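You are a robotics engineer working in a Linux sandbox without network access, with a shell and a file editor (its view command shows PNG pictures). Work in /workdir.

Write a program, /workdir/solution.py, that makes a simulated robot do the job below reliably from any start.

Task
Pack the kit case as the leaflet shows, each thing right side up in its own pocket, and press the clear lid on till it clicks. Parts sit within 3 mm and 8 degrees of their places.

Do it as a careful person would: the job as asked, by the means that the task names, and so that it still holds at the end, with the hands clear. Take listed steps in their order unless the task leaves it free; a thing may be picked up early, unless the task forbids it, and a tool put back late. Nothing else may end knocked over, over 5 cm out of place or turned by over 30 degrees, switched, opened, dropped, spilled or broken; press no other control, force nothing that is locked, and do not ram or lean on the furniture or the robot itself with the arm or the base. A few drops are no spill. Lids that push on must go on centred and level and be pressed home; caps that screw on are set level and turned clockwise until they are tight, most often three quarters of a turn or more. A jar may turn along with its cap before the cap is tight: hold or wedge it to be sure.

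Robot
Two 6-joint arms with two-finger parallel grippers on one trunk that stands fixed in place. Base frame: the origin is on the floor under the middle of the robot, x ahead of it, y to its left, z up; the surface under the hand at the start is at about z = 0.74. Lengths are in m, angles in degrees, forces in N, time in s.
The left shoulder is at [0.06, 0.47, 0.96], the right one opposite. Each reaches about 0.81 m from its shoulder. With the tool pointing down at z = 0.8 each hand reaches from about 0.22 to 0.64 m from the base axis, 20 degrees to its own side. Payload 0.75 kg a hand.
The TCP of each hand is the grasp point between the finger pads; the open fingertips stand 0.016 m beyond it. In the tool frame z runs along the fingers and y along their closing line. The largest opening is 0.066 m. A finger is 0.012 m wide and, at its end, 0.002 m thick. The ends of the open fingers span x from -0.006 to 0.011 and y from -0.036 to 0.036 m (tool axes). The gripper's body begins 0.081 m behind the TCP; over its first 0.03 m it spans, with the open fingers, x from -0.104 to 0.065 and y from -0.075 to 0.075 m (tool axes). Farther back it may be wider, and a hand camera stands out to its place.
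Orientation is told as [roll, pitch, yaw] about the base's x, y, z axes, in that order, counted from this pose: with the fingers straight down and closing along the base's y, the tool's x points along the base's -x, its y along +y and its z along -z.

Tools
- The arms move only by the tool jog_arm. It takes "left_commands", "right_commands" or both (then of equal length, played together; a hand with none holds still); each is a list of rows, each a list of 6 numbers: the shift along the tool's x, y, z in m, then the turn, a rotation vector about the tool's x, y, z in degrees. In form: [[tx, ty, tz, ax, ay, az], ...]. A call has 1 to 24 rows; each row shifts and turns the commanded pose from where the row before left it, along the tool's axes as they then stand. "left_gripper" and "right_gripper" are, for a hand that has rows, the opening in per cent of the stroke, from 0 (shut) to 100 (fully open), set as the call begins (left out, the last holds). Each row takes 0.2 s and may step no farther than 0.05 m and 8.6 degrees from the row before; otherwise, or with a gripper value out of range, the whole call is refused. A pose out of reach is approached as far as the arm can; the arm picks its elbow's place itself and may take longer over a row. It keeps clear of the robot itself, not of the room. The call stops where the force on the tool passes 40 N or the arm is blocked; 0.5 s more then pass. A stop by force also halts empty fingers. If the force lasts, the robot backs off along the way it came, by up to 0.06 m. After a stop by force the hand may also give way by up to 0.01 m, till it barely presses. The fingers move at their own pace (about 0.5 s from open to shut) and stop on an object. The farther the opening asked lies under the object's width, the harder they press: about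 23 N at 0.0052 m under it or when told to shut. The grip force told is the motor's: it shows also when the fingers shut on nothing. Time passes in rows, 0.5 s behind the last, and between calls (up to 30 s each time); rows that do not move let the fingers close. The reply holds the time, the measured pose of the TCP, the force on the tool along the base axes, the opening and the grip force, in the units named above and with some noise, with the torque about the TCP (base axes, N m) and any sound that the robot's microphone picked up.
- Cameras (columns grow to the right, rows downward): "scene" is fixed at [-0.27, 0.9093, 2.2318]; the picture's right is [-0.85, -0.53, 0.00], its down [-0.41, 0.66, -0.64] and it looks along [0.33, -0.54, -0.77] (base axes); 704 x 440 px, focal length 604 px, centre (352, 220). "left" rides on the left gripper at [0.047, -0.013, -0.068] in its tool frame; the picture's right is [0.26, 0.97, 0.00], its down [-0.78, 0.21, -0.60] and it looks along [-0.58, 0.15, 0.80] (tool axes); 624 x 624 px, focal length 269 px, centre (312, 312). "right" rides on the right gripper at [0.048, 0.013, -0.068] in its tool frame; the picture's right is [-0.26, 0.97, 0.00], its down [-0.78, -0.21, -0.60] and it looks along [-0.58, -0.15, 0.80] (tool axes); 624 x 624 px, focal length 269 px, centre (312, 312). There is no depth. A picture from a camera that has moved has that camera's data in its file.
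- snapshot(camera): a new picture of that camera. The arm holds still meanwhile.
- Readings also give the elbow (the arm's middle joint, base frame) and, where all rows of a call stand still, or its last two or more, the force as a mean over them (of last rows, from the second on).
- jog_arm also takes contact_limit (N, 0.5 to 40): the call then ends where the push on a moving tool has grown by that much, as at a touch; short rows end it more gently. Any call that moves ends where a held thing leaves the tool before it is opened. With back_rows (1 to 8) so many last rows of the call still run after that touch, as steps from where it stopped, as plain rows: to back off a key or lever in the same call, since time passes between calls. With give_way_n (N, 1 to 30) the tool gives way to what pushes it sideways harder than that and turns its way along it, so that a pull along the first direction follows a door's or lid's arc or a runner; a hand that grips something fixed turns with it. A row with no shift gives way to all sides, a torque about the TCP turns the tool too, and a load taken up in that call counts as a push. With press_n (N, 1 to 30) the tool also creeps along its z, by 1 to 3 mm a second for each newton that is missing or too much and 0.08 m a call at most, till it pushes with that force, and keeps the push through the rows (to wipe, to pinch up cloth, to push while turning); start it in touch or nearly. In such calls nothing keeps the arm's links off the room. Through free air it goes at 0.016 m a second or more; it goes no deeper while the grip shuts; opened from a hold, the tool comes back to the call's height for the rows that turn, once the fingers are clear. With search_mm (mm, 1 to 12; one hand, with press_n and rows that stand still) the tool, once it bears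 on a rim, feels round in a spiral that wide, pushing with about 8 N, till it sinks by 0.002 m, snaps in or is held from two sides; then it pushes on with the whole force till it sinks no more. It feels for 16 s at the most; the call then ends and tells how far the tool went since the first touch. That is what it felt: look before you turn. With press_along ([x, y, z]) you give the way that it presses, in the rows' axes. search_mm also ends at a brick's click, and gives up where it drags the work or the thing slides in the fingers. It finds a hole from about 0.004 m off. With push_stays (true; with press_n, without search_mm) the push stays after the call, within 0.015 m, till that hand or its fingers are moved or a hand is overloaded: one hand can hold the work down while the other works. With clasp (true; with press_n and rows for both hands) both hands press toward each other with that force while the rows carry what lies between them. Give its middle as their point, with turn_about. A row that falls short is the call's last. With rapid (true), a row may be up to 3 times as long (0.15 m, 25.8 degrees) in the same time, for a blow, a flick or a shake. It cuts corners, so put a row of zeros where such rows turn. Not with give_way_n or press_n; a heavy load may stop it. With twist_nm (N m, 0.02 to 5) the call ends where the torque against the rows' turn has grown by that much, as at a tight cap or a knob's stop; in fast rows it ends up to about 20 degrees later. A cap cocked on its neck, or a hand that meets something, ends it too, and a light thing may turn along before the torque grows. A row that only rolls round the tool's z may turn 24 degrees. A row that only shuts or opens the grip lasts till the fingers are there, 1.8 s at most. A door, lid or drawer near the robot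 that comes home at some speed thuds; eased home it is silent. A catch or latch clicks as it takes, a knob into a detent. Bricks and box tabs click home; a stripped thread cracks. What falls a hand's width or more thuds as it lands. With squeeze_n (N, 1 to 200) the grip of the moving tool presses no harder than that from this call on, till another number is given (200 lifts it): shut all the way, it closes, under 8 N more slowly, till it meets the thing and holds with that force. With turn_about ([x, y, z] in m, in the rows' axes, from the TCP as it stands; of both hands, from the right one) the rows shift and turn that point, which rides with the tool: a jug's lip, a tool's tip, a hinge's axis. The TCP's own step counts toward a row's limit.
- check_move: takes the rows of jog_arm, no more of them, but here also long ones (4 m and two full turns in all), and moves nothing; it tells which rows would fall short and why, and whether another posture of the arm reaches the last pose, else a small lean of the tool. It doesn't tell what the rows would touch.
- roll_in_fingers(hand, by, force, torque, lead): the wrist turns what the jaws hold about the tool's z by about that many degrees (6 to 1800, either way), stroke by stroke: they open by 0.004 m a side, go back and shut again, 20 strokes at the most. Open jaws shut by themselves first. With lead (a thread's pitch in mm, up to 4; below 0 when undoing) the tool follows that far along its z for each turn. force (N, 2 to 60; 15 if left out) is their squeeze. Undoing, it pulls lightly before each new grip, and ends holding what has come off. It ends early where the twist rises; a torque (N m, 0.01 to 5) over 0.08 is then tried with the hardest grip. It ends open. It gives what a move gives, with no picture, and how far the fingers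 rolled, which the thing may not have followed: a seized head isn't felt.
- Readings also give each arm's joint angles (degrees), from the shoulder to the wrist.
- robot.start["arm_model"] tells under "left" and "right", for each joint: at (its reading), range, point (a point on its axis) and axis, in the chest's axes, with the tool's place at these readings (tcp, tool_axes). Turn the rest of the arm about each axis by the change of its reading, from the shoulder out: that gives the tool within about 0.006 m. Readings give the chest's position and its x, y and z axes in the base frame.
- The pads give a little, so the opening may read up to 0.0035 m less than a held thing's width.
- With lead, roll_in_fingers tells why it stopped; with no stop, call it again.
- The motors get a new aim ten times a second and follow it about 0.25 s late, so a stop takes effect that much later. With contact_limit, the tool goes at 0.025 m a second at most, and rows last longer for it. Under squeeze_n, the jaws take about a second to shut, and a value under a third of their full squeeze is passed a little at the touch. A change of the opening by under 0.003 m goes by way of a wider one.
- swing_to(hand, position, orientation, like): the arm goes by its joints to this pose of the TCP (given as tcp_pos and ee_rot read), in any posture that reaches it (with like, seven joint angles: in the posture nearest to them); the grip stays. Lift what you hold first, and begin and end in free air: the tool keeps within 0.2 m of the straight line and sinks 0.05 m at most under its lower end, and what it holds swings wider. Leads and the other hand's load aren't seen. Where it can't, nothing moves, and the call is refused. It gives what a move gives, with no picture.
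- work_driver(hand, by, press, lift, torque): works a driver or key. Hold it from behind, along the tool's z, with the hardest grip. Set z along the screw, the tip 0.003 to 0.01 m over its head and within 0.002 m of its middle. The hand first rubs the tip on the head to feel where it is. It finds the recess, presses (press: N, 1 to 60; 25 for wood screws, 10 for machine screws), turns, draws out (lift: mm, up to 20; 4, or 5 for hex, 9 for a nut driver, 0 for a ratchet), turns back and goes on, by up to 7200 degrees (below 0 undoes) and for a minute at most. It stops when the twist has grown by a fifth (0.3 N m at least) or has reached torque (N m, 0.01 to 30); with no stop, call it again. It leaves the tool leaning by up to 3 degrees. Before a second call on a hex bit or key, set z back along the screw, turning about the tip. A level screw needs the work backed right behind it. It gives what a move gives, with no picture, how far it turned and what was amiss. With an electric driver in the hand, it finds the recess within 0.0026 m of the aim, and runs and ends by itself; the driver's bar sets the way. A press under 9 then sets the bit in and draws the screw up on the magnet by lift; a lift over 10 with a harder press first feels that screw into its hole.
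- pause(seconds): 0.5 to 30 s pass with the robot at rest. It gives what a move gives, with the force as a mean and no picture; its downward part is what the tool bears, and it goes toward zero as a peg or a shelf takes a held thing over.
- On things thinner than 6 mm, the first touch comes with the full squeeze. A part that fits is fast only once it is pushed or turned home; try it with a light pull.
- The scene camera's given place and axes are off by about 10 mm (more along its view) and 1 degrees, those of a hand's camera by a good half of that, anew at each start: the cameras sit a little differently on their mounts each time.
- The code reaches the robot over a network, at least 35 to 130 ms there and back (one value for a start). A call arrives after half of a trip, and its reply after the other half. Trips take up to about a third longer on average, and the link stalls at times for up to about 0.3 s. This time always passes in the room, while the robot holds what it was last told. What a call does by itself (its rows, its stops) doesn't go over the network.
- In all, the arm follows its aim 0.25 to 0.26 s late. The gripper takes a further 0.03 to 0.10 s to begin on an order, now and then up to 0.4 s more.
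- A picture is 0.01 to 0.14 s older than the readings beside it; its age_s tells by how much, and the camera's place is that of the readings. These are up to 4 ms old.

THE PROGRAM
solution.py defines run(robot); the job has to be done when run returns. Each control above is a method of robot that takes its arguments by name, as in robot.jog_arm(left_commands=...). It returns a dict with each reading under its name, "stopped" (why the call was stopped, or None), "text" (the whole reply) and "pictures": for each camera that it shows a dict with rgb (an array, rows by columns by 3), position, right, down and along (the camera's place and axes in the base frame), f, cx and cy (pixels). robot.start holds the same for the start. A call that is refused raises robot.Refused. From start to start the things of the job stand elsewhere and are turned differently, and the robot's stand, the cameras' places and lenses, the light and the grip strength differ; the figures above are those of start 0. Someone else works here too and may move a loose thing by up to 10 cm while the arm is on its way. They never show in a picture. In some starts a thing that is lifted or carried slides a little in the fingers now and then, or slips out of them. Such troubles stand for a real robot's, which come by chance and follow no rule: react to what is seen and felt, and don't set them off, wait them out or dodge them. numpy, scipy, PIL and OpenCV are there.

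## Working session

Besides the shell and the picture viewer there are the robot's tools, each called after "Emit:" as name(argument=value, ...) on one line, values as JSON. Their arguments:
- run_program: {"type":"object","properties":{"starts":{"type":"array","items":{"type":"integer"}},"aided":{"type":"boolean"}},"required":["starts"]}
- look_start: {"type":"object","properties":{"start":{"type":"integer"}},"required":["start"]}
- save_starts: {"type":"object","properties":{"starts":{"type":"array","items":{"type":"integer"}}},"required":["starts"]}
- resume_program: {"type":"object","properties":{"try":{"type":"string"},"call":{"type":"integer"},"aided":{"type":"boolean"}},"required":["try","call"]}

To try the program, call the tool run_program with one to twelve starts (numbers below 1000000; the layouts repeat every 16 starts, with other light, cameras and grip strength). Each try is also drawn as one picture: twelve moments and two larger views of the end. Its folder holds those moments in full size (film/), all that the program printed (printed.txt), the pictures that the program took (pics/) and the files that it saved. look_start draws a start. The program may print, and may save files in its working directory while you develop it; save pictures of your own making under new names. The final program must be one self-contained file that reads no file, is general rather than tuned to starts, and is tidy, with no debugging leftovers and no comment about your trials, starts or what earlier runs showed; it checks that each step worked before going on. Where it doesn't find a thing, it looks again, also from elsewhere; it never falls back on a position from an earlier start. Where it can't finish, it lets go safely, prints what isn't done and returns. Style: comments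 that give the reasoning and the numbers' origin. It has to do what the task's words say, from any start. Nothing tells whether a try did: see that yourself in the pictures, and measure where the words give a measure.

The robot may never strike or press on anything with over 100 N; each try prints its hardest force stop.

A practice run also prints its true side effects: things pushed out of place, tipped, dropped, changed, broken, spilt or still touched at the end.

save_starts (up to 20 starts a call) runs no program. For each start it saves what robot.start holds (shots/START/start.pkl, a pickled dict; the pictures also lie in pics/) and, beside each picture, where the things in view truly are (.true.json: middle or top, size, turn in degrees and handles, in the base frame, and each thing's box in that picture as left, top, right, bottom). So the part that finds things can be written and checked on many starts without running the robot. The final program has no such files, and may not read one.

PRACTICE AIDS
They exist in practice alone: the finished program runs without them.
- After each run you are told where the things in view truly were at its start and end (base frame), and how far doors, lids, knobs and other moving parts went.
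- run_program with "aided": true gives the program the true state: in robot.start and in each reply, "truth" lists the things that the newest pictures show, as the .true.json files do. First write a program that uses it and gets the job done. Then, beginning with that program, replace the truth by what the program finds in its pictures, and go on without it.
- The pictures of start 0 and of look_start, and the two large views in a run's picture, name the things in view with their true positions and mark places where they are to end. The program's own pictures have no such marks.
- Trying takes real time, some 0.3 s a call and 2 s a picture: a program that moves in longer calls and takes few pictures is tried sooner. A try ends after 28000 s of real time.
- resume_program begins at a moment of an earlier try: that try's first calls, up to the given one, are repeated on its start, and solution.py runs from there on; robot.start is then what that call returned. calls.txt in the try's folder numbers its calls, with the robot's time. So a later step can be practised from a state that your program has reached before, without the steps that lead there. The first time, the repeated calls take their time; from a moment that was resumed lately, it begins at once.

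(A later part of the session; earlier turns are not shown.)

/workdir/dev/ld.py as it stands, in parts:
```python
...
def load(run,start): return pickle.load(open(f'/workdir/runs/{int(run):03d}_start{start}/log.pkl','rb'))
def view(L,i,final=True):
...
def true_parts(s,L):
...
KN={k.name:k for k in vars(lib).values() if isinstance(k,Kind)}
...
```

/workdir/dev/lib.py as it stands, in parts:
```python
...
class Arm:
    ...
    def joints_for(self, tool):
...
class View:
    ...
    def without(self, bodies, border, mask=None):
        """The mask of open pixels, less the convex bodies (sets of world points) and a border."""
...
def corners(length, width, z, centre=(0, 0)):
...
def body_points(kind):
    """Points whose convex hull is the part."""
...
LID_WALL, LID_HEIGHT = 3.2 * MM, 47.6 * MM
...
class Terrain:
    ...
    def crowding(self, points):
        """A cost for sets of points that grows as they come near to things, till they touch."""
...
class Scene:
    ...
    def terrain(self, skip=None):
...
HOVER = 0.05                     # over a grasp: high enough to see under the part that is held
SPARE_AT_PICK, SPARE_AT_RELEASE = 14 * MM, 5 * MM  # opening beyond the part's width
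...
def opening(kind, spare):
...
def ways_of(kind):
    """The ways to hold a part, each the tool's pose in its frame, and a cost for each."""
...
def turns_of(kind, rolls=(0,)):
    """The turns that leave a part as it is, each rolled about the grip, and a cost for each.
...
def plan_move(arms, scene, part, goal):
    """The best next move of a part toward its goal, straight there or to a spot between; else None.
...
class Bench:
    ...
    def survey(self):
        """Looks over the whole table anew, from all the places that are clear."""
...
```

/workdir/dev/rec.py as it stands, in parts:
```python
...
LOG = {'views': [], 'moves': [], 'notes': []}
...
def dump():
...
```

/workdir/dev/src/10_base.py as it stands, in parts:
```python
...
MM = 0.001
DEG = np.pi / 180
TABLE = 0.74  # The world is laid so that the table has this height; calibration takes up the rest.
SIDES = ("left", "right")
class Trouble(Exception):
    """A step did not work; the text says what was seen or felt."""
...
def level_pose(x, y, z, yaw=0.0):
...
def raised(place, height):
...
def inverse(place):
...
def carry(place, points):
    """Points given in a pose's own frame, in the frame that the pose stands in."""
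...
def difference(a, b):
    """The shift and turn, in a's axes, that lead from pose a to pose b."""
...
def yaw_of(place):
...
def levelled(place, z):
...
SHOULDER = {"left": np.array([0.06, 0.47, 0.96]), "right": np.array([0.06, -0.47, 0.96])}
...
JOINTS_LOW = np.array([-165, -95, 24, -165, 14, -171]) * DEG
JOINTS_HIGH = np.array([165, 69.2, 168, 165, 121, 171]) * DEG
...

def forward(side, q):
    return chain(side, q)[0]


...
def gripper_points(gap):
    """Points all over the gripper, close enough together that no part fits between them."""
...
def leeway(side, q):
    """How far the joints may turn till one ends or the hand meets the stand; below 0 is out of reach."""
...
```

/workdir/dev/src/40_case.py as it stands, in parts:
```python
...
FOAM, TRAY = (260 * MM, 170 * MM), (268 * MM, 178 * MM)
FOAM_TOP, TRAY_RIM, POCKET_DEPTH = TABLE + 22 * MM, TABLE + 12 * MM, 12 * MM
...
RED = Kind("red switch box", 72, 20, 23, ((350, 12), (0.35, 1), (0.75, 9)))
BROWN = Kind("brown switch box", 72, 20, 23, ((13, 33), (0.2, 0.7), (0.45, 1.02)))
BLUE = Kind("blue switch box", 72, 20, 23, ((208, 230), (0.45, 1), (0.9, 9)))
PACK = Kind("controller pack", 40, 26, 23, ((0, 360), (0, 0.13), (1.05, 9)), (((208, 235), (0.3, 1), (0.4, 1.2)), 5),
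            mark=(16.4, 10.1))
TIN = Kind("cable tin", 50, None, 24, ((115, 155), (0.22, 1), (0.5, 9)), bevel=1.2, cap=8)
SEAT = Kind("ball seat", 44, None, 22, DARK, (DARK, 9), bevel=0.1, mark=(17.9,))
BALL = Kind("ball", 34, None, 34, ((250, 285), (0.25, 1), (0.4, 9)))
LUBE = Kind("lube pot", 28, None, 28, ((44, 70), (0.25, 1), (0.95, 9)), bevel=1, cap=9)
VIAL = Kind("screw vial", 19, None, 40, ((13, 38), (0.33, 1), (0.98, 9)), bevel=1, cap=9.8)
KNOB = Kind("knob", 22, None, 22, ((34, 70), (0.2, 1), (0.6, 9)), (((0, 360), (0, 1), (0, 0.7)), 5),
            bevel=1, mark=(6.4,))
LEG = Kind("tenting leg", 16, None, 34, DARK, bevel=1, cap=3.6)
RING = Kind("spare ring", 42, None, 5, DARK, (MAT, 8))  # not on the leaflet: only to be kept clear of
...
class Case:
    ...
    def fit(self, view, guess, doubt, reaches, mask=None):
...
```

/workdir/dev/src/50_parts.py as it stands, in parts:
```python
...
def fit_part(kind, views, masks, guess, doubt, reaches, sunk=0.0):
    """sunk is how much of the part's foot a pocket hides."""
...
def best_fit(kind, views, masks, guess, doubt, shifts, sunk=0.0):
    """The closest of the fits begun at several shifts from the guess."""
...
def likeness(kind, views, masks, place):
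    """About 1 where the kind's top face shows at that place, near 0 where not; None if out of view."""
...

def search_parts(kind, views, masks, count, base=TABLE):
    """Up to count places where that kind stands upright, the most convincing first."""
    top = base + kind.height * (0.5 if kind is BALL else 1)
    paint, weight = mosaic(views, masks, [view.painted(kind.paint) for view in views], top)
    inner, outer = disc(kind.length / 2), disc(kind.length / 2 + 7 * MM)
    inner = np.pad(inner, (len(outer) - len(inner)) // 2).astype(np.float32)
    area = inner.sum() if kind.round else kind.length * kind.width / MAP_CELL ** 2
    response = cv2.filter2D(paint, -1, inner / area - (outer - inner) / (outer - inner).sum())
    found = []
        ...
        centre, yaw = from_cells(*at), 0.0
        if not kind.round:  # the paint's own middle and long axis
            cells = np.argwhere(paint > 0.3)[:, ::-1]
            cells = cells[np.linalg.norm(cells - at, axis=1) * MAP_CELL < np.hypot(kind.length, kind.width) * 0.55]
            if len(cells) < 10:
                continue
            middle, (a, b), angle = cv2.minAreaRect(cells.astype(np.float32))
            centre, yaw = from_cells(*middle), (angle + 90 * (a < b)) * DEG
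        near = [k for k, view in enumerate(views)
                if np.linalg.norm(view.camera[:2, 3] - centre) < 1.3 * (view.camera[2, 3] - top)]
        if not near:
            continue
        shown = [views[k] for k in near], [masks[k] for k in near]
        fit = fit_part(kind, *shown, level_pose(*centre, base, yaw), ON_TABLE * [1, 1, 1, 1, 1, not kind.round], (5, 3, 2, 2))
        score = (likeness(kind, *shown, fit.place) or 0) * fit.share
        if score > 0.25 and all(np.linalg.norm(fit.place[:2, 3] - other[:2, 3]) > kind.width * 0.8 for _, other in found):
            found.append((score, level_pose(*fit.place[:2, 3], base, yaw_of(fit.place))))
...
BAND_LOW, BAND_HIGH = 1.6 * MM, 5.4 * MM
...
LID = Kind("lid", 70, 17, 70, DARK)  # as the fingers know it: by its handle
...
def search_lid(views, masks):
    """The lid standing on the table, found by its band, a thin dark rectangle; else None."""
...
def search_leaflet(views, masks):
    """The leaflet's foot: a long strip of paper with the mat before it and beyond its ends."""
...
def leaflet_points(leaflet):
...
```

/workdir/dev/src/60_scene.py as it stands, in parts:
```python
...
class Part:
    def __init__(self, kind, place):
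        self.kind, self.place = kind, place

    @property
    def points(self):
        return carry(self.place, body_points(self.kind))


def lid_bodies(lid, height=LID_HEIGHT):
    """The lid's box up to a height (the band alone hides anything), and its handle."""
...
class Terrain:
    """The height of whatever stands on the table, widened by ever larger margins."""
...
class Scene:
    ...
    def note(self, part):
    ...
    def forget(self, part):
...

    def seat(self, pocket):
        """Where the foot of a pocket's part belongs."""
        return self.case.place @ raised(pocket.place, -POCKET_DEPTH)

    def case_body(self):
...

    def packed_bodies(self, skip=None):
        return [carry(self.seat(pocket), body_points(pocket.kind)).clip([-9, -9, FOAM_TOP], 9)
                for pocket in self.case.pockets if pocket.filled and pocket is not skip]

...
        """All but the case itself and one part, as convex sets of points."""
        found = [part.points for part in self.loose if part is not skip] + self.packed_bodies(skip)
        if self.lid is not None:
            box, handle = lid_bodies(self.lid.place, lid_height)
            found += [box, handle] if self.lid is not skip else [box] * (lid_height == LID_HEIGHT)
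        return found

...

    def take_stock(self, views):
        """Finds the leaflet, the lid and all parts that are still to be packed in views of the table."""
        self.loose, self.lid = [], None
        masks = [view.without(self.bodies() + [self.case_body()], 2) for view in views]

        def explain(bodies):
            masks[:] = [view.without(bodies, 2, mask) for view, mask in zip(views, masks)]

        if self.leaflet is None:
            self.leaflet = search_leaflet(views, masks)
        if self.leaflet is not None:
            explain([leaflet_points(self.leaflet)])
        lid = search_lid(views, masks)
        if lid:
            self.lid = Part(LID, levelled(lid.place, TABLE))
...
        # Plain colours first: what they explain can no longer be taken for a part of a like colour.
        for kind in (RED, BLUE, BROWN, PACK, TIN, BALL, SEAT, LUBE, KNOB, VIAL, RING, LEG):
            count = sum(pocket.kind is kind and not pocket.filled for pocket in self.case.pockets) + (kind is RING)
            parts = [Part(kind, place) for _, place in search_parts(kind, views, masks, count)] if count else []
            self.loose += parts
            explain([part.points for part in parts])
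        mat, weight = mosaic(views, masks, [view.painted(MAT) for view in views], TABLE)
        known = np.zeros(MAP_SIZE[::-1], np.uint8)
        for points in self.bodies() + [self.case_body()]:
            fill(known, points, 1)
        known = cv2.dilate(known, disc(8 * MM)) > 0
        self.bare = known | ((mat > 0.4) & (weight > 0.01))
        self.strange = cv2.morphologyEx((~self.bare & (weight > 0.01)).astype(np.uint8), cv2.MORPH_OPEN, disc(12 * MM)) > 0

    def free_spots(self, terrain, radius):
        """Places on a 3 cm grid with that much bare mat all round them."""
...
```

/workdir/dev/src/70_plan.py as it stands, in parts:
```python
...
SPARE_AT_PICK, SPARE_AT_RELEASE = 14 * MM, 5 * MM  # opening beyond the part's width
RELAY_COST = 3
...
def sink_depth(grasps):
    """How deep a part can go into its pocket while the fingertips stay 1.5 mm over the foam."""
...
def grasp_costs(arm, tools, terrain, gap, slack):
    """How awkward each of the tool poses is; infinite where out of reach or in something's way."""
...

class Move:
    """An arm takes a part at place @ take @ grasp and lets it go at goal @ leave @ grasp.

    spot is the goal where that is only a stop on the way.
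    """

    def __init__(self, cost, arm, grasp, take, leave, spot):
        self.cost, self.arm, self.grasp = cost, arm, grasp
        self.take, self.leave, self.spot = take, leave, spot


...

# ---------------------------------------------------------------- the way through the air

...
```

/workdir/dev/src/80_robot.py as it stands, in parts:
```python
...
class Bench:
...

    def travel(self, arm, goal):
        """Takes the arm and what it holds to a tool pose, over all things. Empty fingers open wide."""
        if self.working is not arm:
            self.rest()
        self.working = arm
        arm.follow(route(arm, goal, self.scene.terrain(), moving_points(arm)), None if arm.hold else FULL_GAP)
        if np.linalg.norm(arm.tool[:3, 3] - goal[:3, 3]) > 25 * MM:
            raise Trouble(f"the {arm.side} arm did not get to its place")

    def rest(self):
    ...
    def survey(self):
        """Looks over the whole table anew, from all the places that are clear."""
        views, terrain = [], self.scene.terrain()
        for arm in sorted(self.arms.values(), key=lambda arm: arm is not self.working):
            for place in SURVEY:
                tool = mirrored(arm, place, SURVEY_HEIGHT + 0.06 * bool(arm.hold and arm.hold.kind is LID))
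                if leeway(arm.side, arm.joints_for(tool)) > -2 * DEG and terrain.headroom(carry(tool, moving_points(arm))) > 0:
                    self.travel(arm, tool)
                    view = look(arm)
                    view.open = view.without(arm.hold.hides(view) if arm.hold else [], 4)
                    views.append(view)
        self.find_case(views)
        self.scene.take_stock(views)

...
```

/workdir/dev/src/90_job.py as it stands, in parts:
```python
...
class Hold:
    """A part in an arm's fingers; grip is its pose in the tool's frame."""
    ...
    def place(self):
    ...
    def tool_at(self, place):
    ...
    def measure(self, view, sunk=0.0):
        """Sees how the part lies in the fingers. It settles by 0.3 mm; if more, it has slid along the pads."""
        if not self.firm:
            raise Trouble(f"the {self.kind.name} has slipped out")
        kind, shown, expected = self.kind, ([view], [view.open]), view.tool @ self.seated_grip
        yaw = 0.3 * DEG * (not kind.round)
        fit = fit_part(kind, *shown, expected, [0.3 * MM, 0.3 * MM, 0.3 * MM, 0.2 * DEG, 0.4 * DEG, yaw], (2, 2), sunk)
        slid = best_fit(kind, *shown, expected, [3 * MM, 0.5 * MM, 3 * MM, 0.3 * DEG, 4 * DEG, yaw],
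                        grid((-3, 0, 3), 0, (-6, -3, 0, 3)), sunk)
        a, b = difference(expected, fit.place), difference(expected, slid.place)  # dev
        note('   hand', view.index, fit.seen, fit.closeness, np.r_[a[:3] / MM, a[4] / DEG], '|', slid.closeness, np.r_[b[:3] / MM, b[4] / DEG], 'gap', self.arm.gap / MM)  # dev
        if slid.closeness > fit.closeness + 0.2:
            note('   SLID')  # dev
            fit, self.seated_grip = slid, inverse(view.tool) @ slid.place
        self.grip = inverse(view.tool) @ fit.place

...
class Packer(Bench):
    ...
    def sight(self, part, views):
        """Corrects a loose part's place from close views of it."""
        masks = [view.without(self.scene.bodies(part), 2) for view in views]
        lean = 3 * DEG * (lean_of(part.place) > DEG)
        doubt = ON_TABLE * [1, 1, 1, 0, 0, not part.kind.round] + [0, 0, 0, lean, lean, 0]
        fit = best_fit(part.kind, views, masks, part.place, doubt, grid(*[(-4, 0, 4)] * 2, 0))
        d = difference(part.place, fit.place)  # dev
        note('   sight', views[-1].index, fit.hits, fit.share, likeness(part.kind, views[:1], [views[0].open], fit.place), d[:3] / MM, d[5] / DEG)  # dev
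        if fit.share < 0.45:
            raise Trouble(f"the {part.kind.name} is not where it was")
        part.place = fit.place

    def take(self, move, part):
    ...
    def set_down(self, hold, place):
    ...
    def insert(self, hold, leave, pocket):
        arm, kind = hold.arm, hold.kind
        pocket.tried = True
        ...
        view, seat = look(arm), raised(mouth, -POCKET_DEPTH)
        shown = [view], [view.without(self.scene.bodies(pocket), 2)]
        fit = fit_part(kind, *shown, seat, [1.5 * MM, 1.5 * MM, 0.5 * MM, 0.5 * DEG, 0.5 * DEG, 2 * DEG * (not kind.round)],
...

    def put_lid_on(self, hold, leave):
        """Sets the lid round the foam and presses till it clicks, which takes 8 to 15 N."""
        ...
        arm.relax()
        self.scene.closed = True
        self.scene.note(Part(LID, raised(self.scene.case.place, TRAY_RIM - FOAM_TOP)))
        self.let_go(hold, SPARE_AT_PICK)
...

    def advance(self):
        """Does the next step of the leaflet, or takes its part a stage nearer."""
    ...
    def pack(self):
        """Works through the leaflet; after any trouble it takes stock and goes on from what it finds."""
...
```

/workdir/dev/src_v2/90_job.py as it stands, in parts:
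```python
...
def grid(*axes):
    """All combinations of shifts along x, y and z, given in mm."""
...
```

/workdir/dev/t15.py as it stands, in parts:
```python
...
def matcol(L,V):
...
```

```bash
cd /workdir; python - <<'EOF'
def sub(f,a,b):
    s=open(f).read();assert s.count(a)==1,(f,a,s.count(a));open(f,'w').write(s.replace(a,b))
def cut(f,a,b,new):
    s=open(f).read();i=s.index(a);j=s.index(b,i) if b else len(s);open(f,'w').write(s[:i]+new+s[j:])
f='dev/src/50_parts.py'
cut(f,'        near = [k for k, view in enumerate(views)','        fit = fit_part(kind, *shown','''        shown = steep_views(views, masks, np.r_[centre, top])
        if not shown[0]:
            continue
''')
sub(f,'def search_parts(kind','''def steep_views(views, masks, point):
    """Those views, and their masks, that look down on a point within 52 degrees of the vertical."""
    near = [k for k, view in enumerate(views)
            if np.linalg.norm(view.camera[:2, 3] - point[:2]) < 1.3 * (view.camera[2, 3] - point[2])]
    return [views[k] for k in near], [masks[k] for k in near]


def search_parts(kind''')
f='dev/src/60_scene.py'
cut(f,'    def take_stock','        mat, weight = mosaic','''    def check_pocket(self, pocket, views):
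        """Sees whether its part sits in a pocket; one that stands proud of it counts as loose.

        A seated part scores 0.6 or more, an empty pocket 0.35 at most.
        """
        kind, seat = pocket.kind, self.seat(pocket)
        shown = steep_views(views, [view.without(self.packed_bodies(pocket), 1) for view in views], seat[:3, 3])
        if len(shown[0]) < 2:
            return
        yaw = DEG * (not kind.round)
        seated = fit_part(kind, *shown, seat, [MM, MM, MM, DEG, DEG, yaw], (3, 2, 2), POCKET_DEPTH)
        proud = best_fit(kind, *shown, seat, [3 * MM, 3 * MM, 4 * MM, 8 * DEG, 8 * DEG, 2 * yaw], grid(0, 0, (4, 8, 12)), POCKET_DEPTH)
        scores = [fit.share * (likeness(kind, *shown, fit.place) or 0) for fit in (seated, proud)]
        pocket.filled = scores[0] > 0.42
        if difference(seat, proud.place)[2] > 3 * MM and proud.closeness > seated.closeness + 0.1 and scores[1] > 0.35:
            pocket.filled = False
            self.loose.append(Part(kind, proud.place))
        if not pocket.filled or scores[0] < .55: note('   pocket', kind.name, pocket.filled, *scores, seated.closeness, proud.closeness, difference(seat, proud.place)[:3] / MM)  # dev

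    def take_stock(self, views, held=None):
        """Finds the leaflet, the lid and all parts that are still to be packed, but for one of the kind held."""
        self.loose, self.lid = [], None
        for pocket in self.case.pockets:
            if pocket.tried:
                self.check_pocket(pocket, views)
        masks = [view.without(self.bodies(), 2) for view in views]

        def explain(bodies):
            masks[:] = [view.without(bodies, 2, mask) for view, mask in zip(views, masks)]

        def beside_case():
            return [view.without([self.case_body()], 2, mask) for view, mask in zip(views, masks)]

        def missing(kind):
            return (sum(pocket.kind is kind and not pocket.filled for pocket in self.case.pockets) + (kind is RING)
                    - sum(part.kind is kind for part in self.loose) - (kind is held))

        def found(kind, places):
            parts = [Part(kind, place) for place in places]
            self.loose += parts
            explain([part.points for part in parts])

        if self.leaflet is None:
            self.leaflet = search_leaflet(views, beside_case())
        if self.leaflet is not None:
            explain([leaflet_points(self.leaflet)])
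        lid = held is not LID and search_lid(views, beside_case())
        if lid:
            self.lid = Part(LID, levelled(lid.place, TABLE))
            explain(lid_bodies(self.lid.place, BAND_HIGH))
        # Plain colours first: what they explain can no longer be taken for a part of a like colour.
        for kind in (RED, BLUE, BROWN, PACK, TIN, BALL, SEAT, LUBE, KNOB, VIAL, RING, LEG):
            if missing(kind) > 0:
                found(kind, [place for _, place in search_parts(kind, views, beside_case(), missing(kind))])
        note('   stock', [(k.name, missing(k)) for k in (RED, BLUE, BROWN, PACK, TIN, BALL, SEAT, LUBE, KNOB, VIAL, RING, LEG) if missing(k)])  # dev
        masks = beside_case()
''')
sub('dev/src/80_robot.py','self.scene.take_stock(views)','self.scene.take_stock(views, self.hold and self.hold.kind)')
sub('dev/src/80_robot.py','''    def travel(self''','''    @property
    def hold(self):
        return self.arms["left"].hold or self.arms["right"].hold

    def travel(self''')
sub('dev/src/90_job.py','''    @property
    def hold(self):
        return self.arms["left"].hold or self.arms["right"].hold

''','')
EOF
cat > dev/e8.py <<'EOF'

def run(robot):
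    global STATE
    snap, last = robot.snapshot, {}
    class R:
        def __getattr__(s, k): return getattr(robot, k)
        def snapshot(s, **k): r = snap(**k); last['truth'] = r.get('truth'); return r
    try:
        p = Packer(R()); sc = p.scene
        def STATE():
            f = sys._getframe(2); d = dict(case=sc.case.place, filled=[k.filled for k in sc.case.pockets], loose=[(k.kind.name, k.place) for k in sc.loose], lid=sc.lid and sc.lid.place, truth=last.get('truth'))
            L = f.f_locals
            if p.hold: d['hold'] = (p.hold.kind.name, p.hold.grip)
            if 'part' in L: d['part'] = (L['part'].kind.name, L['part'].place)
            if 'mouth' in L: d['mouth'] = L['mouth']
            LOG['errors'] = {s: a.errors for s, a in p.arms.items()}; LOG['mat'] = {s: a.mat_colour for s, a in p.arms.items()}; LOG['leaflet'] = sc.leaflet
            if not sc.loose and not any(d['filled']): LOG['case'] = sc.case.place
            return d
        LOG['truth'] = robot.start.get('truth')
        p.pack(); p.rest(); note('DONE', p.arms['left'].reply['time'], p.arms['right'].reply['time'])
    except Exception as e: note(traceback.format_exc()); print('exception', e)
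    dump()
EOF
sh dev/mk.sh dev/rec.py dev/e8.py
cat > dev/t33.py <<'EOF'
from ld import *
from ld import _A
# offline dry run of survey + planner on recorded calibrations
lib.note=lambda *a:None
from t15 import matcol
import os
def scene_of(s,run=12):
    f=f'/tmp/scene{s}.pkl'
    L=load(run,s);V=[view(L,i) for i in range(len(L['views'])) if i<40];col=matcol(L,V)
    for v in V:v.arm.mat_colour=col[v.arm.side]
    arms=[[v.arm for v in V if v.arm.side==side][0] for side in SIDES]
    sc=Scene();sc.case.place=L['case']
    if os.path.exists(f): 
        d=pickle.load(open(f,'rb'));lid,sc.leaflet,sc.bare,sc.strange=d[:4];sc.loose=[Part(KN[n],P) for n,P in d[4]];sc.lid=Part(LID,lid)
    else:
        sc.take_stock([v for v in V if v.d['tag']=='survey' or v.index%3==0])
        T=true_parts(s,L);print(s,len(sc.loose),'worst',max(min(np.linalg.norm(p.place[:2,3]-Q[:2,3]) for p in sc.loose if p.kind is k) for k,Q in T)*1e3)
        pickle.dump((sc.lid.place,sc.leaflet,sc.bare,sc.strange,[(p.kind.name,p.place) for p in sc.loose]),open(f,'wb'))
    return sc,arms
if __name__=='__main__':
  for s in map(int,sys.argv[1:]):
    sc,arms=scene_of(s);t=time.time();out=''
    for pk in sc.case.pockets+[None]:
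        goal=sc.seat(pk) if pk else raised(sc.case.place,-.01);kind=pk.kind if pk else LID
        for _ in range(3):
            c=[(plan_move(arms,sc,p,goal),p) for p in sc.loose+[sc.lid] if p.kind is kind];c=[x for x in c if x[0]]
            if not c: out+=' %s:NONE'%kind.name[:4];break
            m,p=min(c,key=lambda x:x[0].cost);sc.forget(p)
            h=Hold(m.arm,kind,inverse(m.grasp));m2=plan_move(arms,sc,h,goal)
            out+=' %s:%s%d/%.0f%s%s'%(kind.name[:3],m.arm.side[0],round(np.arcsin(m.grasp[0,2])/DEG),m.cost,'>' if m2.spot is not None else '','!'*((m.spot is None)!=(m2.spot is None)))
            if m2.spot is None:
                if pk:pk.filled=True
                break
            p.place=m2.spot;sc.note(p)
    print(s,out,'t%.0f'%(time.time()-t))
EOF
rm -f /tmp/scene*.pkl; cd dev; (python t33.py 33 34 35 36 38 39 > /tmp/a.txt 2>&1 &  python t33.py 40 41 42 43 44 45 > /tmp/b.txt 2>&1; wait); cat /tmp/a.txt /tmp/b.txt
```

```text
33 17 worst 1.0653951561767092
33  red:r-15/7> red:l5/3 bro:r-25/4 blu:r-15/3 cab:r20/2 bal:l0/0 bal:l0/0 con:r0/2 con:r-5/2 lub:l-20/3 scr:l15/1 kno:l-15/3 kno:l-15/3 ten:l0/0 ten:l0/1 ten:l0/1 ten:l0/1 lid:r15/1 t6
34 17 worst 2.8617793870643378
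34  red:r15/3 bro:r0/1 blu:r-10/1 cab:l30/4 bal:l20/6> bal:r20/2 bal:l15/7> bal:r25/4 con:r0/1 con:r0/2 lub:l5/1 scr:l10/1 kno:l10/3 kno:l15/3 ten:l25/3 ten:r25/5 ten:l30/12 ten:l45/21 lid:r5/1 t4
35 17 worst 1.5553591964730606
35  red:r0/0 bro:r10/2 blu:r-25/5 cab:l0/4> cab:r5/1 bal:l0/4> bal:r5/1 bal:l30/4 con:r10/2 con:r-30/7 lub:r30/3 scr:l25/6> scr:r5/2 kno:l5/4> kno:r5/1 kno:l50/8> kno:r5/1 ten:l0/4> ten:r0/1 ten:l0/5> ten:r0/1 ten:l20/5> ten:r0/1 ten:l40/7> ten:r0/1 lid:r0/1 t9
36 17 worst 2.7248874290725387
36  red:r0/1 bro:r-15/3 blu:r15/11> blu:r35/7 cab:l30/4 bal:l20/2 bal:l10/1 con:r10/2 con:r-20/5 lub:l40/7> lub:r10/1 scr:l0/4> scr:r5/1 kno:r-5/2 kno:l-10/5> kno:r-5/1 ten:r20/3 ten:l30/5 ten:l30/4 ten:l25/4 lid:r5/1 t7
38 17 worst 3.6851487207276445
38  red:r40/9 bro:r-20/3 blu:r5/2 cab:l30/4 bal:l20/2 bal:l10/1 con:r0/1 con:r0/3 lub:r-5/0 scr:l10/4> scr:r0/1 kno:l0/4> kno:r-5/1 kno:l40/10 ten:r0/1 ten:r5/1 ten:l5/1 ten:l25/3 lid:r5/1 t5
39 17 worst 1.3660737168947232
39  red:r-5/1 bro:r5/1 blu:r-20/4 cab:l20/2 bal:l15/2 bal:l15/2 con:r5/2 con:r-15/4 lub:r30/3 scr:l-5/4> scr:r5/1 kno:l-5/4> kno:r5/1 kno:l-5/5> kno:r5/2 ten:r-5/2 ten:r-15/3 ten:r30/5 ten:l25/5 lid:r0/1 t6
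40 17 worst 3.9797452163610756
40  red:l25/3 bro:r-25/6 blu:r15/9 cab:l35/5 bal:l10/1 bal:l10/1 con:r0/1 con:r0/2 lub:l0/4> lub:r0/0 scr:l0/4> scr:r0/1 kno:l25/3 kno:l15/3 ten:l10/1 ten:l5/2 ten:l10/2 ten:l35/6 lid:r10/1 t4
41 17 worst 3.4353518694150527
41  red:r-5/9> red:l30/5 bro:r25/4 blu:r5/9 cab:r20/2 bal:l0/0 bal:l15/1 con:r5/2 con:r-5/3 lub:l10/1 scr:l5/1 kno:l0/1 kno:l-10/2 ten:l0/0 ten:l0/1 ten:l-10/2 ten:l-25/3 lid:r15/2 t6
42 17 worst 5.179235182846747
42  red:r-20/4 bro:r0/1 blu:r-5/1 cab:r20/2 bal:l20/2 bal:l10/1 con:r0/1 con:r-5/2 lub:l-20/5> lub:r-5/1 scr:r5/1 kno:r20/3 kno:l25/4 ten:l20/2 ten:l10/2 ten:l5/1 ten:l0/1 lid:r0/1 t4
43 17 worst 3.4833456821468287
43  red:r-5/1 bro:r-10/8 blu:r-5/0 cab:l20/2 bal:r25/3 bal:l10/6> bal:r5/1 con:r-5/1 con:r-20/4 lub:r20/3 scr:l5/1 kno:l5/2 kno:l15/2 ten:l15/2 ten:l25/4 ten:l30/6 ten:r30/6 lid:r-5/1 t4
44 17 worst 3.300072270359109
44  red:r10/2 bro:r5/1 blu:r-5/1 cab:l30/4 bal:l15/3 bal:l10/1 con:r-5/1 con:r-5/3 lub:r25/4 scr:l-10/4> scr:r-5/1 kno:l30/5 kno:r35/7 ten:r5/1 ten:l15/1 ten:r0/2 ten:l-20/4 lid:r0/0 t4
45 17 worst 2.9705104324879916
45  red:r-25/4 bro:r5/2 blu:r0/13 cab:r25/2 bal:l25/4 bal:l25/3 con:r0/1 con:r0/2 lub:l5/4> lub:r0/0 scr:r0/1 kno:l15/4> kno:r0/0 knob:NONE ten:r10/1 ten:l25/3 ten:l15/2 ten:l25/4 lid:r0/1 t4
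```

```bash
cd /workdir/dev; cat > t34.py <<'EOF'
from t33 import *
s=int(sys.argv[1]);sc,arms=scene_of(s)
for p in sc.loose:
  if sys.argv[2] in p.kind.name:
    print(p.kind.name,p.place[:3,3],yaw_of(p.place)/DEG)
    sc2=Scene();sc2.case.place=sc.case.place;sc2.lid=sc.lid;sc2.leaflet=sc.leaflet;sc2.strange=sc.strange
    order=[k.kind for k in sc.case.pockets]+[RING];sc2.loose=[q for q in sc.loose if order.index(q.kind)>=order.index(p.kind)]
    T=sc2.terrain(p);g,_=ways_of(p.kind);t,_=turns_of(p.kind);tools=p.place@t@g[:,None]
    for a in arms:
        q=a.joints_for(tools);j=np.minimum(q-JOINTS_LOW,JOINTS_HIGH-q).min(-1);l=leeway(a.side,q);l2=leeway(a.side,a.joints_for(raised(tools,HOVER)));c=T.crowding(carry(tools,gripper_points(opening(p.kind,SPARE_AT_PICK))))
        print(a.side,'joints',(j>0).sum(),'stand',(l>0).sum(),'hover',((l>0)&(l2>0)).sum(),'free',((l>0)&(l2>0)&np.isfinite(c)).sum(),'best j',j.max()/DEG,'best l',np.minimum(l,l2).max()/DEG)
        i=np.unravel_index(j.argmax(),j.shape);print(q[i]/DEG)
EOF
python t34.py 45 knob; python t34.py 34 leg
```

```text
knob [0.52 0.08 0.74] -3.100933441379482e-14
left joints 278 stand 278 hover 278 free 276 best j 19.19454649760313 best l 19.19454649760313
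[-43.43  49.42  73.21  14.48  33.19 -35.53]
right joints 11 stand 11 hover 11 free 5 best j 3.4718004051914386 best l 3.4718004051914386
[49.39 65.73 48.54  0.52 21.66  1.45]
knob [ 0.63 -0.01  0.74] -2.5754566666564155e-14
left joints 0 stand 0 hover 0 free 0 best j -1.5687263337359383 best l -1.5687263337359383
[-37.76  70.77  43.42 -44.87  13.12  48.32]
right joints 7 stand 7 hover 7 free 2 best j 2.1284862823229544 best l 2.1284862823229544
[ 40.32  67.07  48.53 -29.29  18.11  37.29]
tenting leg [0.32 0.35 0.74] -6.968981316135983e-15
left joints 528 stand 488 hover 486 free 486 best j 41.939621013531095 best l 34.54870217583289
[-15.84  27.26 118.09 -14.65  56.15 -26.68]
right joints 0 stand 0 hover 0 free 0 best j -11.957227820254117 best l -11.957227820254117
[ 67.33  79.85  12.04  22.34 102.26  54.6 ]
tenting leg [0.42 0.08 0.74] -5.683644258231465e-14
left joints 500 stand 500 hover 499 free 497 best j 27.601422404952395 best l 27.52272623915636
[-51.84  41.6   85.28  17.    42.34 125.38]
right joints 84 stand 84 hover 83 free 77 best j 12.622330173430779 best l 12.45274156739523
[ 65.52  56.58  66.82 -58.19  26.67  72.32]
tenting leg [0.4  0.17 0.74] -4.721016418049582e-16
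left joints 576 stand 571 hover 568 free 568 best j 33.75760494801441 best l 33.726906918944735
[-42.64  35.44  95.58   2.42  48.58 134.38]
right joints 7 stand 7 hover 7 free 7 best j 2.844971145581902 best l 2.844971145581902
[ 66.95  66.36  49.15 -40.82  17.57  41.4 ]
tenting leg [0.57 0.11 0.74] 1.1382278296310068e-14
left joints 183 stand 183 hover 181 free 181 best j 17.70263539320433 best l 17.70263539320433
[ -30.72   51.5    70.    -23.29   34.15 -135.5 ]
right joints 0 stand 0 hover 0 free 0 best j -11.957227820254117 best l -11.957227820254117
[ 44.58  79.65  12.04  18.44 107.3   42.3 ]
```

```bash
cd /workdir; python - <<'EOF'
def sub(f,a,b):
    s=open(f).read();assert s.count(a)==1,(f,a,s.count(a));open(f,'w').write(s.replace(a,b))
def cut(f,a,b,new):
    s=open(f).read();i=s.index(a);j=s.index(b,i) if b else len(s);open(f,'w').write(s[:i]+new+s[j:])
f='dev/src/70_plan.py'
cut(f,'class Move','# ---------------------------------------------------------------- the way','''def best_turns(arms, terrain, kind, places, grasps, spare, slack=0.0, rolls=(0,)):
    """By arm and grasp, the least cost of that grasp at a place, and the turn that has it."""
    turns, turn_costs = turns_of(kind, rolls)
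    tools = places @ turns @ grasps[:, None]
    costs = turn_costs + np.array([grasp_costs(arm, tools, terrain, opening(kind, spare), slack) for arm in arms])
    return costs.min(2), turns[costs.argmin(2)]


def picks(arms, terrain, part, grasps):
    rolls = (0,) if part.kind.round else (0, -8, 8, -16, 16)
    return best_turns(arms, terrain, part.kind, part.place, grasps, SPARE_AT_PICK, rolls=rolls)


def soon_hemmed_in(arms, scene, part):
    """Whether a part can be taken now, but hardly once the packed parts stand in the hand's way."""
    if min(np.linalg.norm((part.place[:3, 3] - SHOULDER[side])[:2]) for side in SIDES) < 0.66:
        return False  # so near, the hand is free to stand upright
    now, later = (picks(arms, scene.terrain(part, full), part, ways_of(part.kind)[0])[0].min() for full in (False, True))
    return later > now + 2 * RELAY_COST


class Move:
    """An arm takes a part at place @ take @ grasp and lets it go at goal @ leave @ grasp.

    spot is the goal where that is only a stop on the way.
    """

    def __init__(self, cost, arm, grasp, take, leave, spot):
        self.cost, self.arm, self.grasp = cost, arm, grasp
        self.take, self.leave, self.spot = take, leave, spot


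def plan_move(arms, scene, part, direct=True):
    """The best next move of a part, to its goal (if direct) or to a spot between; else None.

    The part stands somewhere, or is a Hold, whose arm and grasp are given.
    """
    kind, terrain, held = part.kind, scene.terrain(part), isinstance(part, Hold)
    grasps, way_costs = ways_of(kind)
    if held:
        grasps, way_costs = np.r_[grasps, [inverse(part.grip)]], np.r_[way_costs, 0]

    def best(start, end, spot=None):
        total = start[0] + end[0] + way_costs
        k, way = np.unravel_index(total.argmin(), total.shape)
        return Move(total[k, way], arms[k], grasps[way], start[1][k, way], end[1][k, way], spot)

    short = (POCKET_DEPTH - sink_depth(grasps)) * (kind is not LID)
    costs, turns = best_turns(arms, terrain, kind, raised(scene.goal(kind), short)[:, None], grasps, SPARE_AT_RELEASE, held * DEG)
    # Setting a part in is the delicate end: the more the hand leans, the worse it sees and pushes.
    end = 1.3 * costs + (np.arccos(-grasps[:, 2, 2].clip(-1, 1)) / (22 * DEG)) ** 2, turns
    if held:
        start = np.full(costs.shape, np.inf), turns
        start[0][arms.index(part.arm), -1] = 0
    else:
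        start = picks(arms, terrain, part, grasps)
    move = best(start, end)
    move.cost += 0 if direct else np.inf
    least = (start[0] + way_costs).min() + (end[0] + way_costs).min() + RELAY_COST
    if move.cost > least + 1:
        # A part that is to wait there must leave its neighbours room to be taken.
        radius = (np.hypot(*TRAY) if kind is LID else kind.length) / 2 + (15 if kind is scene.next_kind else 40) * MM
        spots = sorted(scene.free_spots(terrain, radius),
                       key=lambda spot: max(np.linalg.norm(spot - SHOULDER[side][:2]) for side in SIDES))
        for spot in spots[:12] + spots[12:200:4]:
            for yaw in [0] if kind.round else np.arange(0, 180, 30) * DEG:
                place = level_pose(*spot, TABLE, yaw)
                between = best_turns(arms, terrain, kind, place, grasps, SPARE_AT_PICK)
                first = best(start, between, place)
                first.cost += best(between, end).cost + RELAY_COST
                if first.cost < move.cost:
                    move = first
            if move.cost < least + 2:
                break
    return move if np.isfinite(move.cost) else None


''')
f='dev/src/60_scene.py'
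cut(f,'    def seat(self','    def check_pocket','''    def open_pocket(self, kind=None):
        """The first pocket, of that kind or of any, that is still to be filled; else None."""
        return next((pocket for pocket in self.case.pockets if not pocket.filled and kind in (None, pocket.kind)), None)

    @property
    def next_kind(self):
        return self.open_pocket().kind if self.open_pocket() else LID

    def seat(self, pocket):
        """Where the foot of a pocket's part belongs."""
        return self.case.place @ raised(pocket.place, -POCKET_DEPTH)

    def goal(self, kind):
        if kind is LID:
            return raised(self.case.place, TRAY_RIM - FOAM_TOP)
        return self.seat(self.open_pocket(kind) or next(pocket for pocket in self.case.pockets if pocket.kind is kind))

    def case_body(self):
        return carry(self.case.place, np.r_[corners(*TRAY, 0), corners(*TRAY, TABLE - FOAM_TOP)])

    def packed_bodies(self, skip=None, full=False):
        return [carry(self.seat(pocket), body_points(pocket.kind)).clip([-9, -9, FOAM_TOP], 9)
                for pocket in self.case.pockets if (pocket.filled or full) and pocket is not skip]

    def bodies(self, skip=None, lid_height=BAND_HIGH):
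        """All but the case itself and one part, as convex sets of points."""
        found = [part.points for part in self.loose if part is not skip] + self.packed_bodies(skip)
        if self.lid is not None:
            box, handle = lid_bodies(self.lid.place, lid_height)
            found += [box, handle] if self.lid is not skip else [box] * (lid_height == LID_HEIGHT)
        return found

    def terrain(self, skip=None, full=False):
        """As things stand, or with the case full."""
        bodies = self.bodies(skip, LID_HEIGHT) + [self.case_body()] + self.packed_bodies(full=full)
        return Terrain(bodies, self.leaflet, self.strange)

''')
f='dev/src/90_job.py'
cut(f,'    def advance','    def pack','''    def choose(self):
        """The part to take next, and how: the leaflet's next, unless another has to be moved first."""
        scene, arms = self.scene, list(self.arms.values())
        kind = scene.next_kind
        for part in scene.loose:
            if part.kind not in (kind, RING) and soon_hemmed_in(arms, scene, part):
                move = plan_move(arms, scene, part, direct=False)
                if move:
                    return move, part
        parts = [part for part in scene.loose + [scene.lid] if part and part.kind is kind]
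        plans = [(move, part) for part in parts for move in [plan_move(arms, scene, part)] if move]
        if plans:
            return min(plans, key=lambda plan: plan[0].cost)
        for part in parts:
            for other in sorted(scene.loose, key=lambda other: np.linalg.norm((other.place - part.place)[:2, 3]))[:3]:
                move = other.kind not in (kind, RING) and plan_move(arms, scene, other, direct=False)
                if move and np.isfinite(picks(arms, scene.terrain(part, also=other), part, ways_of(kind)[0])[0].min()):
                    return move, other
        raise Trouble(f"no {kind.name} is in {'reach' if parts else 'sight'}")

    def advance(self):
        """Does the next step of the leaflet, or takes a part a stage nearer to its place."""
        scene = self.scene
        if self.hold is None:
            move, part = self.choose()
            note(part.kind.name, move.arm.side, 'tilt', round(np.arcsin(move.grasp[0, 2]) / DEG), 'cost', move.cost, 'relay' * (move.spot is not None), part.place[:2, 3] / MM, 't', max(a.reply['time'] for a in self.arms.values()))  # dev
            self.take(move, part)
        hold = self.hold
        move = plan_move(list(self.arms.values()), scene, hold, direct=hold.kind is scene.next_kind and not hold.bad)
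        if move is None:
            raise Trouble(f"there is no place in reach for the {hold.kind.name}")
        note('   move', move.cost, move.spot is not None and move.spot[:2, 3] / MM, 'J', move.arm.joints_for(hold.tool_at((scene.goal(hold.kind) if move.spot is None else move.spot) @ move.leave)) / DEG)  # dev
        if move.spot is not None:
            self.set_down(hold, move.spot @ move.leave)
        elif hold.kind is LID:
            self.put_lid_on(hold, move.leave)
        else:
            self.insert(hold, move.leave, scene.open_pocket())
            if scene.next_kind is LID:
                self.survey()  # all must be right before the lid locks it in

''')
sub(f,'raised(self.scene.case.place, TRAY_RIM - FOAM_TOP)','self.scene.goal(LID)')
f='dev/src/60_scene.py'
cut(f,'    def bodies(self','    def check_pocket','''    def bodies(self, skip=(), lid_height=BAND_HIGH):
        """All but the case itself and the parts to skip, as convex sets of points."""
        found = [part.points for part in self.loose if part not in skip] + self.packed_bodies(skip)
        if self.lid is not None:
            box, handle = lid_bodies(self.lid.place, lid_height)
            found += [box, handle] if self.lid not in skip else [box] * (lid_height == LID_HEIGHT)
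        return found

    def terrain(self, skip=(), full=False):
        """As things stand, or with the case full."""
        bodies = self.bodies(skip, LID_HEIGHT) + [self.case_body()] + self.packed_bodies(full=full)
        return Terrain(bodies, self.leaflet, self.strange)

''')
sub(f,'def packed_bodies(self, skip=None','def packed_bodies(self, skip=()')
sub(f,'and pocket is not skip]','and pocket not in skip]')
sub(f,'self.packed_bodies(pocket), 1','self.packed_bodies([pocket]), 1')
f='dev/src/70_plan.py'
sub(f,'scene.terrain(part, full)','scene.terrain([part], full)');sub(f,'scene.terrain(part),','scene.terrain([part]),')
f='dev/src/90_job.py'
sub(f,'scene.terrain(part, also=other)','scene.terrain([part, other])');sub(f,'self.scene.bodies(part)','self.scene.bodies([part])');sub(f,'self.scene.bodies(pocket)','self.scene.bodies([pocket])')
f='dev/t33.py'
cut(f,"    for pk in sc.case.pockets+[None]",'    print(s,out','''    P=Packer.__new__(Packer);P.scene=sc;P.arms={a.side:a for a in arms}
    for _ in range(40):
        try: m,p=P.choose()
        except Trouble as e: out+=' '+str(e);break
        kind=p.kind;sc.forget(p)
        h=Hold(m.arm,kind,inverse(m.grasp));m2=plan_move(arms,sc,h,kind is sc.next_kind)
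        out+=' %s:%s%d/%.0f%s%s'%(kind.name[:3],m.arm.side[0],round(np.arcsin(m.grasp[0,2])/DEG),m.cost,'>' if m2.spot is not None else '','!'*((m.spot is None)!=(m2.spot is None)))
        if m2.spot is not None: p.place=m2.spot;sc.note(p)
        elif kind is LID: break
        else: sc.open_pocket().filled=True
''')
EOF
sh dev/mk.sh dev/rec.py dev/e8.py;cd dev; (python t33.py 34 36 38  > /tmp/a.txt 2>&1 &  python t33.py 35 44 45 > /tmp/b.txt 2>&1; wait); cat /tmp/a.txt /tmp/b.txt
```

```text
34  red:r15/3 bro:r0/1 blu:r-10/1 cab:l30/4 bal:l20/6> bal:r20/2 bal:l15/7> bal:r25/4 con:r0/1 con:r0/2 lub:l5/1 scr:l10/1 kno:l10/3 kno:l15/3 ten:l25/3 ten:r25/5 ten:l30/12 ten:l45/21 lid:r5/1 t4
36  red:r0/1 bro:r-15/3 blu:r15/11> blu:r35/7 cab:l30/4 bal:l20/2 bal:l10/1 con:r10/2 con:r-20/5 lub:l40/7> lub:r10/1 scr:l0/4> scr:r5/1 kno:r-5/2 kno:l-10/5> kno:r-5/1 ten:r20/3 ten:l30/5 ten:l30/4 ten:l25/4 lid:r5/1 t6
38  red:r40/9 bro:r-20/3 blu:r5/2 cab:l30/4 bal:l20/2 bal:l10/1 con:r0/1 con:r0/3 lub:r-5/0 scr:l10/4> scr:r0/1 kno:l0/4> kno:r-5/1 kno:l40/10 ten:r0/1 ten:r5/1 ten:l5/1 ten:l25/3 lid:r5/1 t7
35  red:r0/0 bro:r10/2 blu:r-25/5 cab:l0/4> cab:r5/1 bal:l0/4> bal:r5/1 bal:l30/4 con:r10/2 con:r-30/7 lub:r30/3 scr:l25/6> scr:r5/2 kno:l5/4> kno:r5/1 kno:l50/8> kno:r5/1 ten:l0/4> ten:r0/1 ten:l0/5> ten:r0/1 ten:l20/5> ten:r0/1 ten:l40/7> ten:r0/1 lid:r0/1 t11
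44  red:r10/2 bro:r5/1 blu:r-5/1 cab:l30/4 bal:l15/3 bal:l10/1 con:r-5/1 con:r-5/3 lub:r25/4 scr:l-10/4> scr:r-5/1 kno:l30/5 kno:r35/7 ten:r5/1 ten:l15/1 ten:r0/2 ten:l-20/4 lid:r0/0 t4
45  kno:r45/8> red:r-25/4 bro:r5/2 blu:r0/13 cab:r25/2 bal:l25/4 bal:l25/3 con:r0/1 con:r0/2 lub:l5/5> lub:r0/1 scr:r0/1 kno:r0/0 kno:l30/4 ten:r10/1 ten:l25/3 ten:l15/2 ten:l25/4 lid:r0/1 t6
```

```bash
cd /workdir; python - <<'EOF'
def sub(f,a,b):
    s=open(f).read();assert s.count(a)==1,(f,a,s.count(a));open(f,'w').write(s.replace(a,b))
def cut(f,a,b,new):
    s=open(f).read();i=s.index(a);j=s.index(b,i) if b else len(s);open(f,'w').write(s[:i]+new+s[j:])
f='dev/src/60_scene.py'
cut(f,'    def open_pocket','    def seat','''    @property
    def next_kind(self):
        return next((pocket.kind for pocket in self.case.pockets if not pocket.filled), LID)

    def next_pocket(self, kind):
        """Of like pockets the farthest is filled first, so that the hand need not reach over the others."""
        return max((pocket for pocket in self.case.pockets if pocket.kind is kind),
                   key=lambda pocket: (not pocket.filled, reach_to(self.seat(pocket))))

''')
cut(f,'        if kind is LID:\n            return raised','    def case_body','''        return raised(self.case.place, TRAY_RIM - FOAM_TOP) if kind is LID else self.seat(self.next_pocket(kind))

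''')
sub('dev/src/10_base.py','def forward(side, q):','''def reach_to(place):
    """The level distance from the nearer shoulder."""
    return min(np.linalg.norm((place[:3, 3] - SHOULDER[side])[:2]) for side in SIDES)


def forward(side, q):''')
sub('dev/src/70_plan.py','min(np.linalg.norm((part.place[:3, 3] - SHOULDER[side])[:2]) for side in SIDES) < 0.66','reach_to(part.place) < 0.66')
sub('dev/src/90_job.py','scene.open_pocket())','scene.next_pocket(hold.kind))')
sub('dev/t33.py','sc.open_pocket()','sc.next_pocket(kind)')
EOF
sh dev/mk.sh dev/rec.py dev/e8.py;cd dev; python t33.py 34; python -m pyflakes ../solution.py 2>&1 | head
```

```text
34  red:r15/3 bro:r0/1 blu:r-10/1 cab:l30/4 bal:l20/6> bal:r20/2 bal:l15/7> bal:r25/4 con:r0/1 con:r0/2 lub:l5/1 scr:l10/1 kno:l15/1 kno:l10/3 ten:l35/5 ten:r30/5 ten:l25/4 ten:l-20/4 lid:r5/1 t3
python3.13: No module named pyflakes
```

Emit:
run_program(starts=[48,53,62], aided=true)

```text
start 48: the program ran to its end; ended at 792 s after 582 calls; force stops 0; side effects: none; picture: runs/021_start48/film.png
truly, at the start (base frame, m): kit case middle [0.418, -0.07, 0.751], turned -90.0 degrees; red switch box middle [0.285, -0.137, 0.751], turned 79.0 degrees; brown switch box middle [0.3, -0.511, 0.751], turned 139.0 degrees; blue switch box middle [0.258, -0.433, 0.751], turned -18.0 degrees; white controller pack middle [0.253, -0.218, 0.751], turned 99.0 degrees; white controller pack middle [0.248, -0.315, 0.751], turned 14.0 degrees; purple ball middle [0.453, 0.298, 0.757], turned 108.0 degrees; black ball seat middle [0.568, 0.12, 0.751], turned -10.0 degrees; cable tin middle [0.559, -0.037, 0.752], turned 7.0 degrees; tenting leg middle [0.356, -0.234, 0.757], turned -35.0 degrees; tenting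 leg middle [0.264, 0.192, 0.757], turned 30.0 degrees; tenting leg middle [0.377, 0.355, 0.757], turned 27.0 degrees; tenting leg middle [0.324, 0.31, 0.757], turned -21.0 degrees; brass knob middle [0.579, 0.031, 0.751], turned 140.0 degrees; brass knob middle [0.398, 0.263, 0.751], turned -60.0 degrees; screw vial middle [0.463, 0.148, 0.76], turned 14.0 degrees
truly, at the end (base frame, m): kit case middle [0.42, -0.069, 0.751], turned -90.0 degrees; red switch box middle [0.48, 0.017, 0.761], turned 90.0 degrees; brown switch box middle [0.48, -0.07, 0.761], turned -90.0 degrees; blue switch box middle [0.479, -0.155, 0.761], turned 89.0 degrees; white controller pack middle [0.419, -0.131, 0.761], turned 90.0 degrees; white controller pack middle [0.419, -0.173, 0.761], turned 90.0 degrees; purple ball middle [0.42, 0.033, 0.767], turned 59.0 degrees; black ball seat middle [0.42, -0.018, 0.761], turned -31.0 degrees; cable tin middle [0.42, -0.075, 0.762], turned 27.0 degrees; tenting leg middle [0.36, -0.017, 0.767], turned -25.0 degrees; tenting leg middle [0.36, -0.044, 0.767], turned 140.0 degrees; tenting leg middle [0.36, 0.011, 0.767], turned -4.0 degrees; tenting leg middle [0.36, 0.039, 0.767], turned -50.0 degrees; brass knob middle [0.36, -0.108, 0.761], turned 91.0 degrees; brass knob middle [0.359, -0.076, 0.761], turned -51.0 degrees; screw vial middle [0.359, -0.14, 0.77], turned 23.0 degrees

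start 53: the program ran to its end; ended at 713 s after 521 calls; force stops 0; side effects: none; picture: runs/021_start53/film.png
truly, at the start (base frame, m): kit case middle [0.518, -0.197, 0.751], turned 179.0 degrees; red switch box middle [0.327, -0.309, 0.751], turned -85.0 degrees; brown switch box middle [0.401, -0.584, 0.751], turned 94.0 degrees; blue switch box middle [0.456, -0.38, 0.751], turned -98.0 degrees; white controller pack middle [0.397, -0.369, 0.751], turned -157.0 degrees; white controller pack middle [0.336, -0.415, 0.751], turned -104.0 degrees; purple ball middle [0.307, -0.191, 0.757], turned 10.0 degrees; black ball seat middle [0.537, 0.218, 0.751], turned -130.0 degrees; cable tin middle [0.336, 0.157, 0.752], turned 105.0 degrees; tenting leg middle [0.614, 0.046, 0.757], turned -4.0 degrees; tenting leg middle [0.336, -0.107, 0.757], turned -64.0 degrees; tenting leg middle [0.293, -0.142, 0.757], turned 132.0 degrees; tenting leg middle [0.581, 0.057, 0.757], turned -172.0 degrees; brass knob middle [0.489, 0.043, 0.751], turned -76.0 degrees; brass knob middle [0.556, -0.053, 0.751], turned -55.0 degrees; screw vial middle [0.472, -0.006, 0.76], turned -45.0 degrees
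truly, at the end (base frame, m): kit case middle [0.522, -0.196, 0.751], turned 179.0 degrees; red switch box middle [0.607, -0.257, 0.761], turned 179.0 degrees; brown switch box middle [0.521, -0.256, 0.761], turned 179.0 degrees; blue switch box middle [0.436, -0.255, 0.761], turned 179.0 degrees; white controller pack middle [0.418, -0.194, 0.761], turned -2.0 degrees; white controller pack middle [0.461, -0.195, 0.761], turned -1.0 degrees; purple ball middle [0.625, -0.196, 0.767], turned -56.0 degrees; black ball seat middle [0.574, -0.197, 0.761], turned 141.0 degrees; cable tin middle [0.515, -0.195, 0.762], turned 124.0 degrees; tenting leg middle [0.548, -0.136, 0.767], turned -89.0 degrees; tenting leg middle [0.631, -0.138, 0.767], turned -116.0 degrees; tenting leg middle [0.603, -0.137, 0.767], turned 55.0 degrees; tenting leg middle [0.575, -0.137, 0.767], turned 77.0 degrees; brass knob middle [0.484, -0.135, 0.761], turned -125.0 degrees; brass knob middle [0.516, -0.136, 0.761], turned -36.0 degrees; screw vial middle [0.452, -0.134, 0.77], turned -77.0 degrees

start 62: the program ran to its end; ended at 785 s after 541 calls; force stops 0; side effects: none; picture: runs/021_start62/film.png
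truly, at the start (base frame, m): kit case middle [0.468, -0.02, 0.751], turned -90.0 degrees; red switch box middle [0.41, -0.245, 0.751], turned 93.0 degrees; brown switch box middle [0.4, -0.372, 0.751], turned -65.0 degrees; blue switch box middle [0.339, -0.206, 0.751], turned 7.0 degrees; white controller pack middle [0.292, -0.305, 0.751], turned 25.0 degrees; white controller pack middle [0.311, -0.468, 0.751], turned -22.0 degrees; purple ball middle [0.64, 0.057, 0.757], turned 5.0 degrees; black ball seat middle [0.378, 0.166, 0.751], turned 173.0 degrees; cable tin middle [0.641, 0.365, 0.752], turned -145.0 degrees; tenting leg middle [0.643, 0.286, 0.757], turned 111.0 degrees; tenting leg middle [0.369, 0.232, 0.757], turned -61.0 degrees; tenting leg middle [0.637, -0.012, 0.757], turned 42.0 degrees; tenting leg middle [0.464, 0.398, 0.757], turned 81.0 degrees; brass knob middle [0.445, 0.344, 0.751], turned -120.0 degrees; brass knob middle [0.39, 0.278, 0.751], turned -24.0 degrees; screw vial middle [0.32, -0.035, 0.76], turned 126.0 degrees
truly, at the end (base frame, m): kit case middle [0.469, -0.019, 0.751], turned -91.0 degrees; red switch box middle [0.531, 0.065, 0.761], turned 89.0 degrees; brown switch box middle [0.529, -0.021, 0.761], turned 89.0 degrees; blue switch box middle [0.527, -0.106, 0.761], turned 88.0 degrees; white controller pack middle [0.467, -0.123, 0.761], turned 89.0 degrees; white controller pack middle [0.467, -0.081, 0.761], turned -91.0 degrees; purple ball middle [0.47, 0.083, 0.767], turned -56.0 degrees; black ball seat middle [0.47, 0.033, 0.761], turned 162.0 degrees; cable tin middle [0.469, -0.025, 0.762], turned 173.0 degrees; tenting leg middle [0.41, 0.062, 0.767], turned 39.0 degrees; tenting leg middle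 [0.41, 0.034, 0.767], turned -81.0 degrees; tenting leg middle [0.411, 0.091, 0.767], turned 100.0 degrees; tenting leg middle [0.409, 0.007, 0.767], turned 9.0 degrees; brass knob middle [0.408, -0.025, 0.761], turned -152.0 degrees; brass knob middle [0.408, -0.056, 0.761], turned -26.0 degrees; screw vial middle [0.408, -0.089, 0.77], turned 154.0 degrees
```

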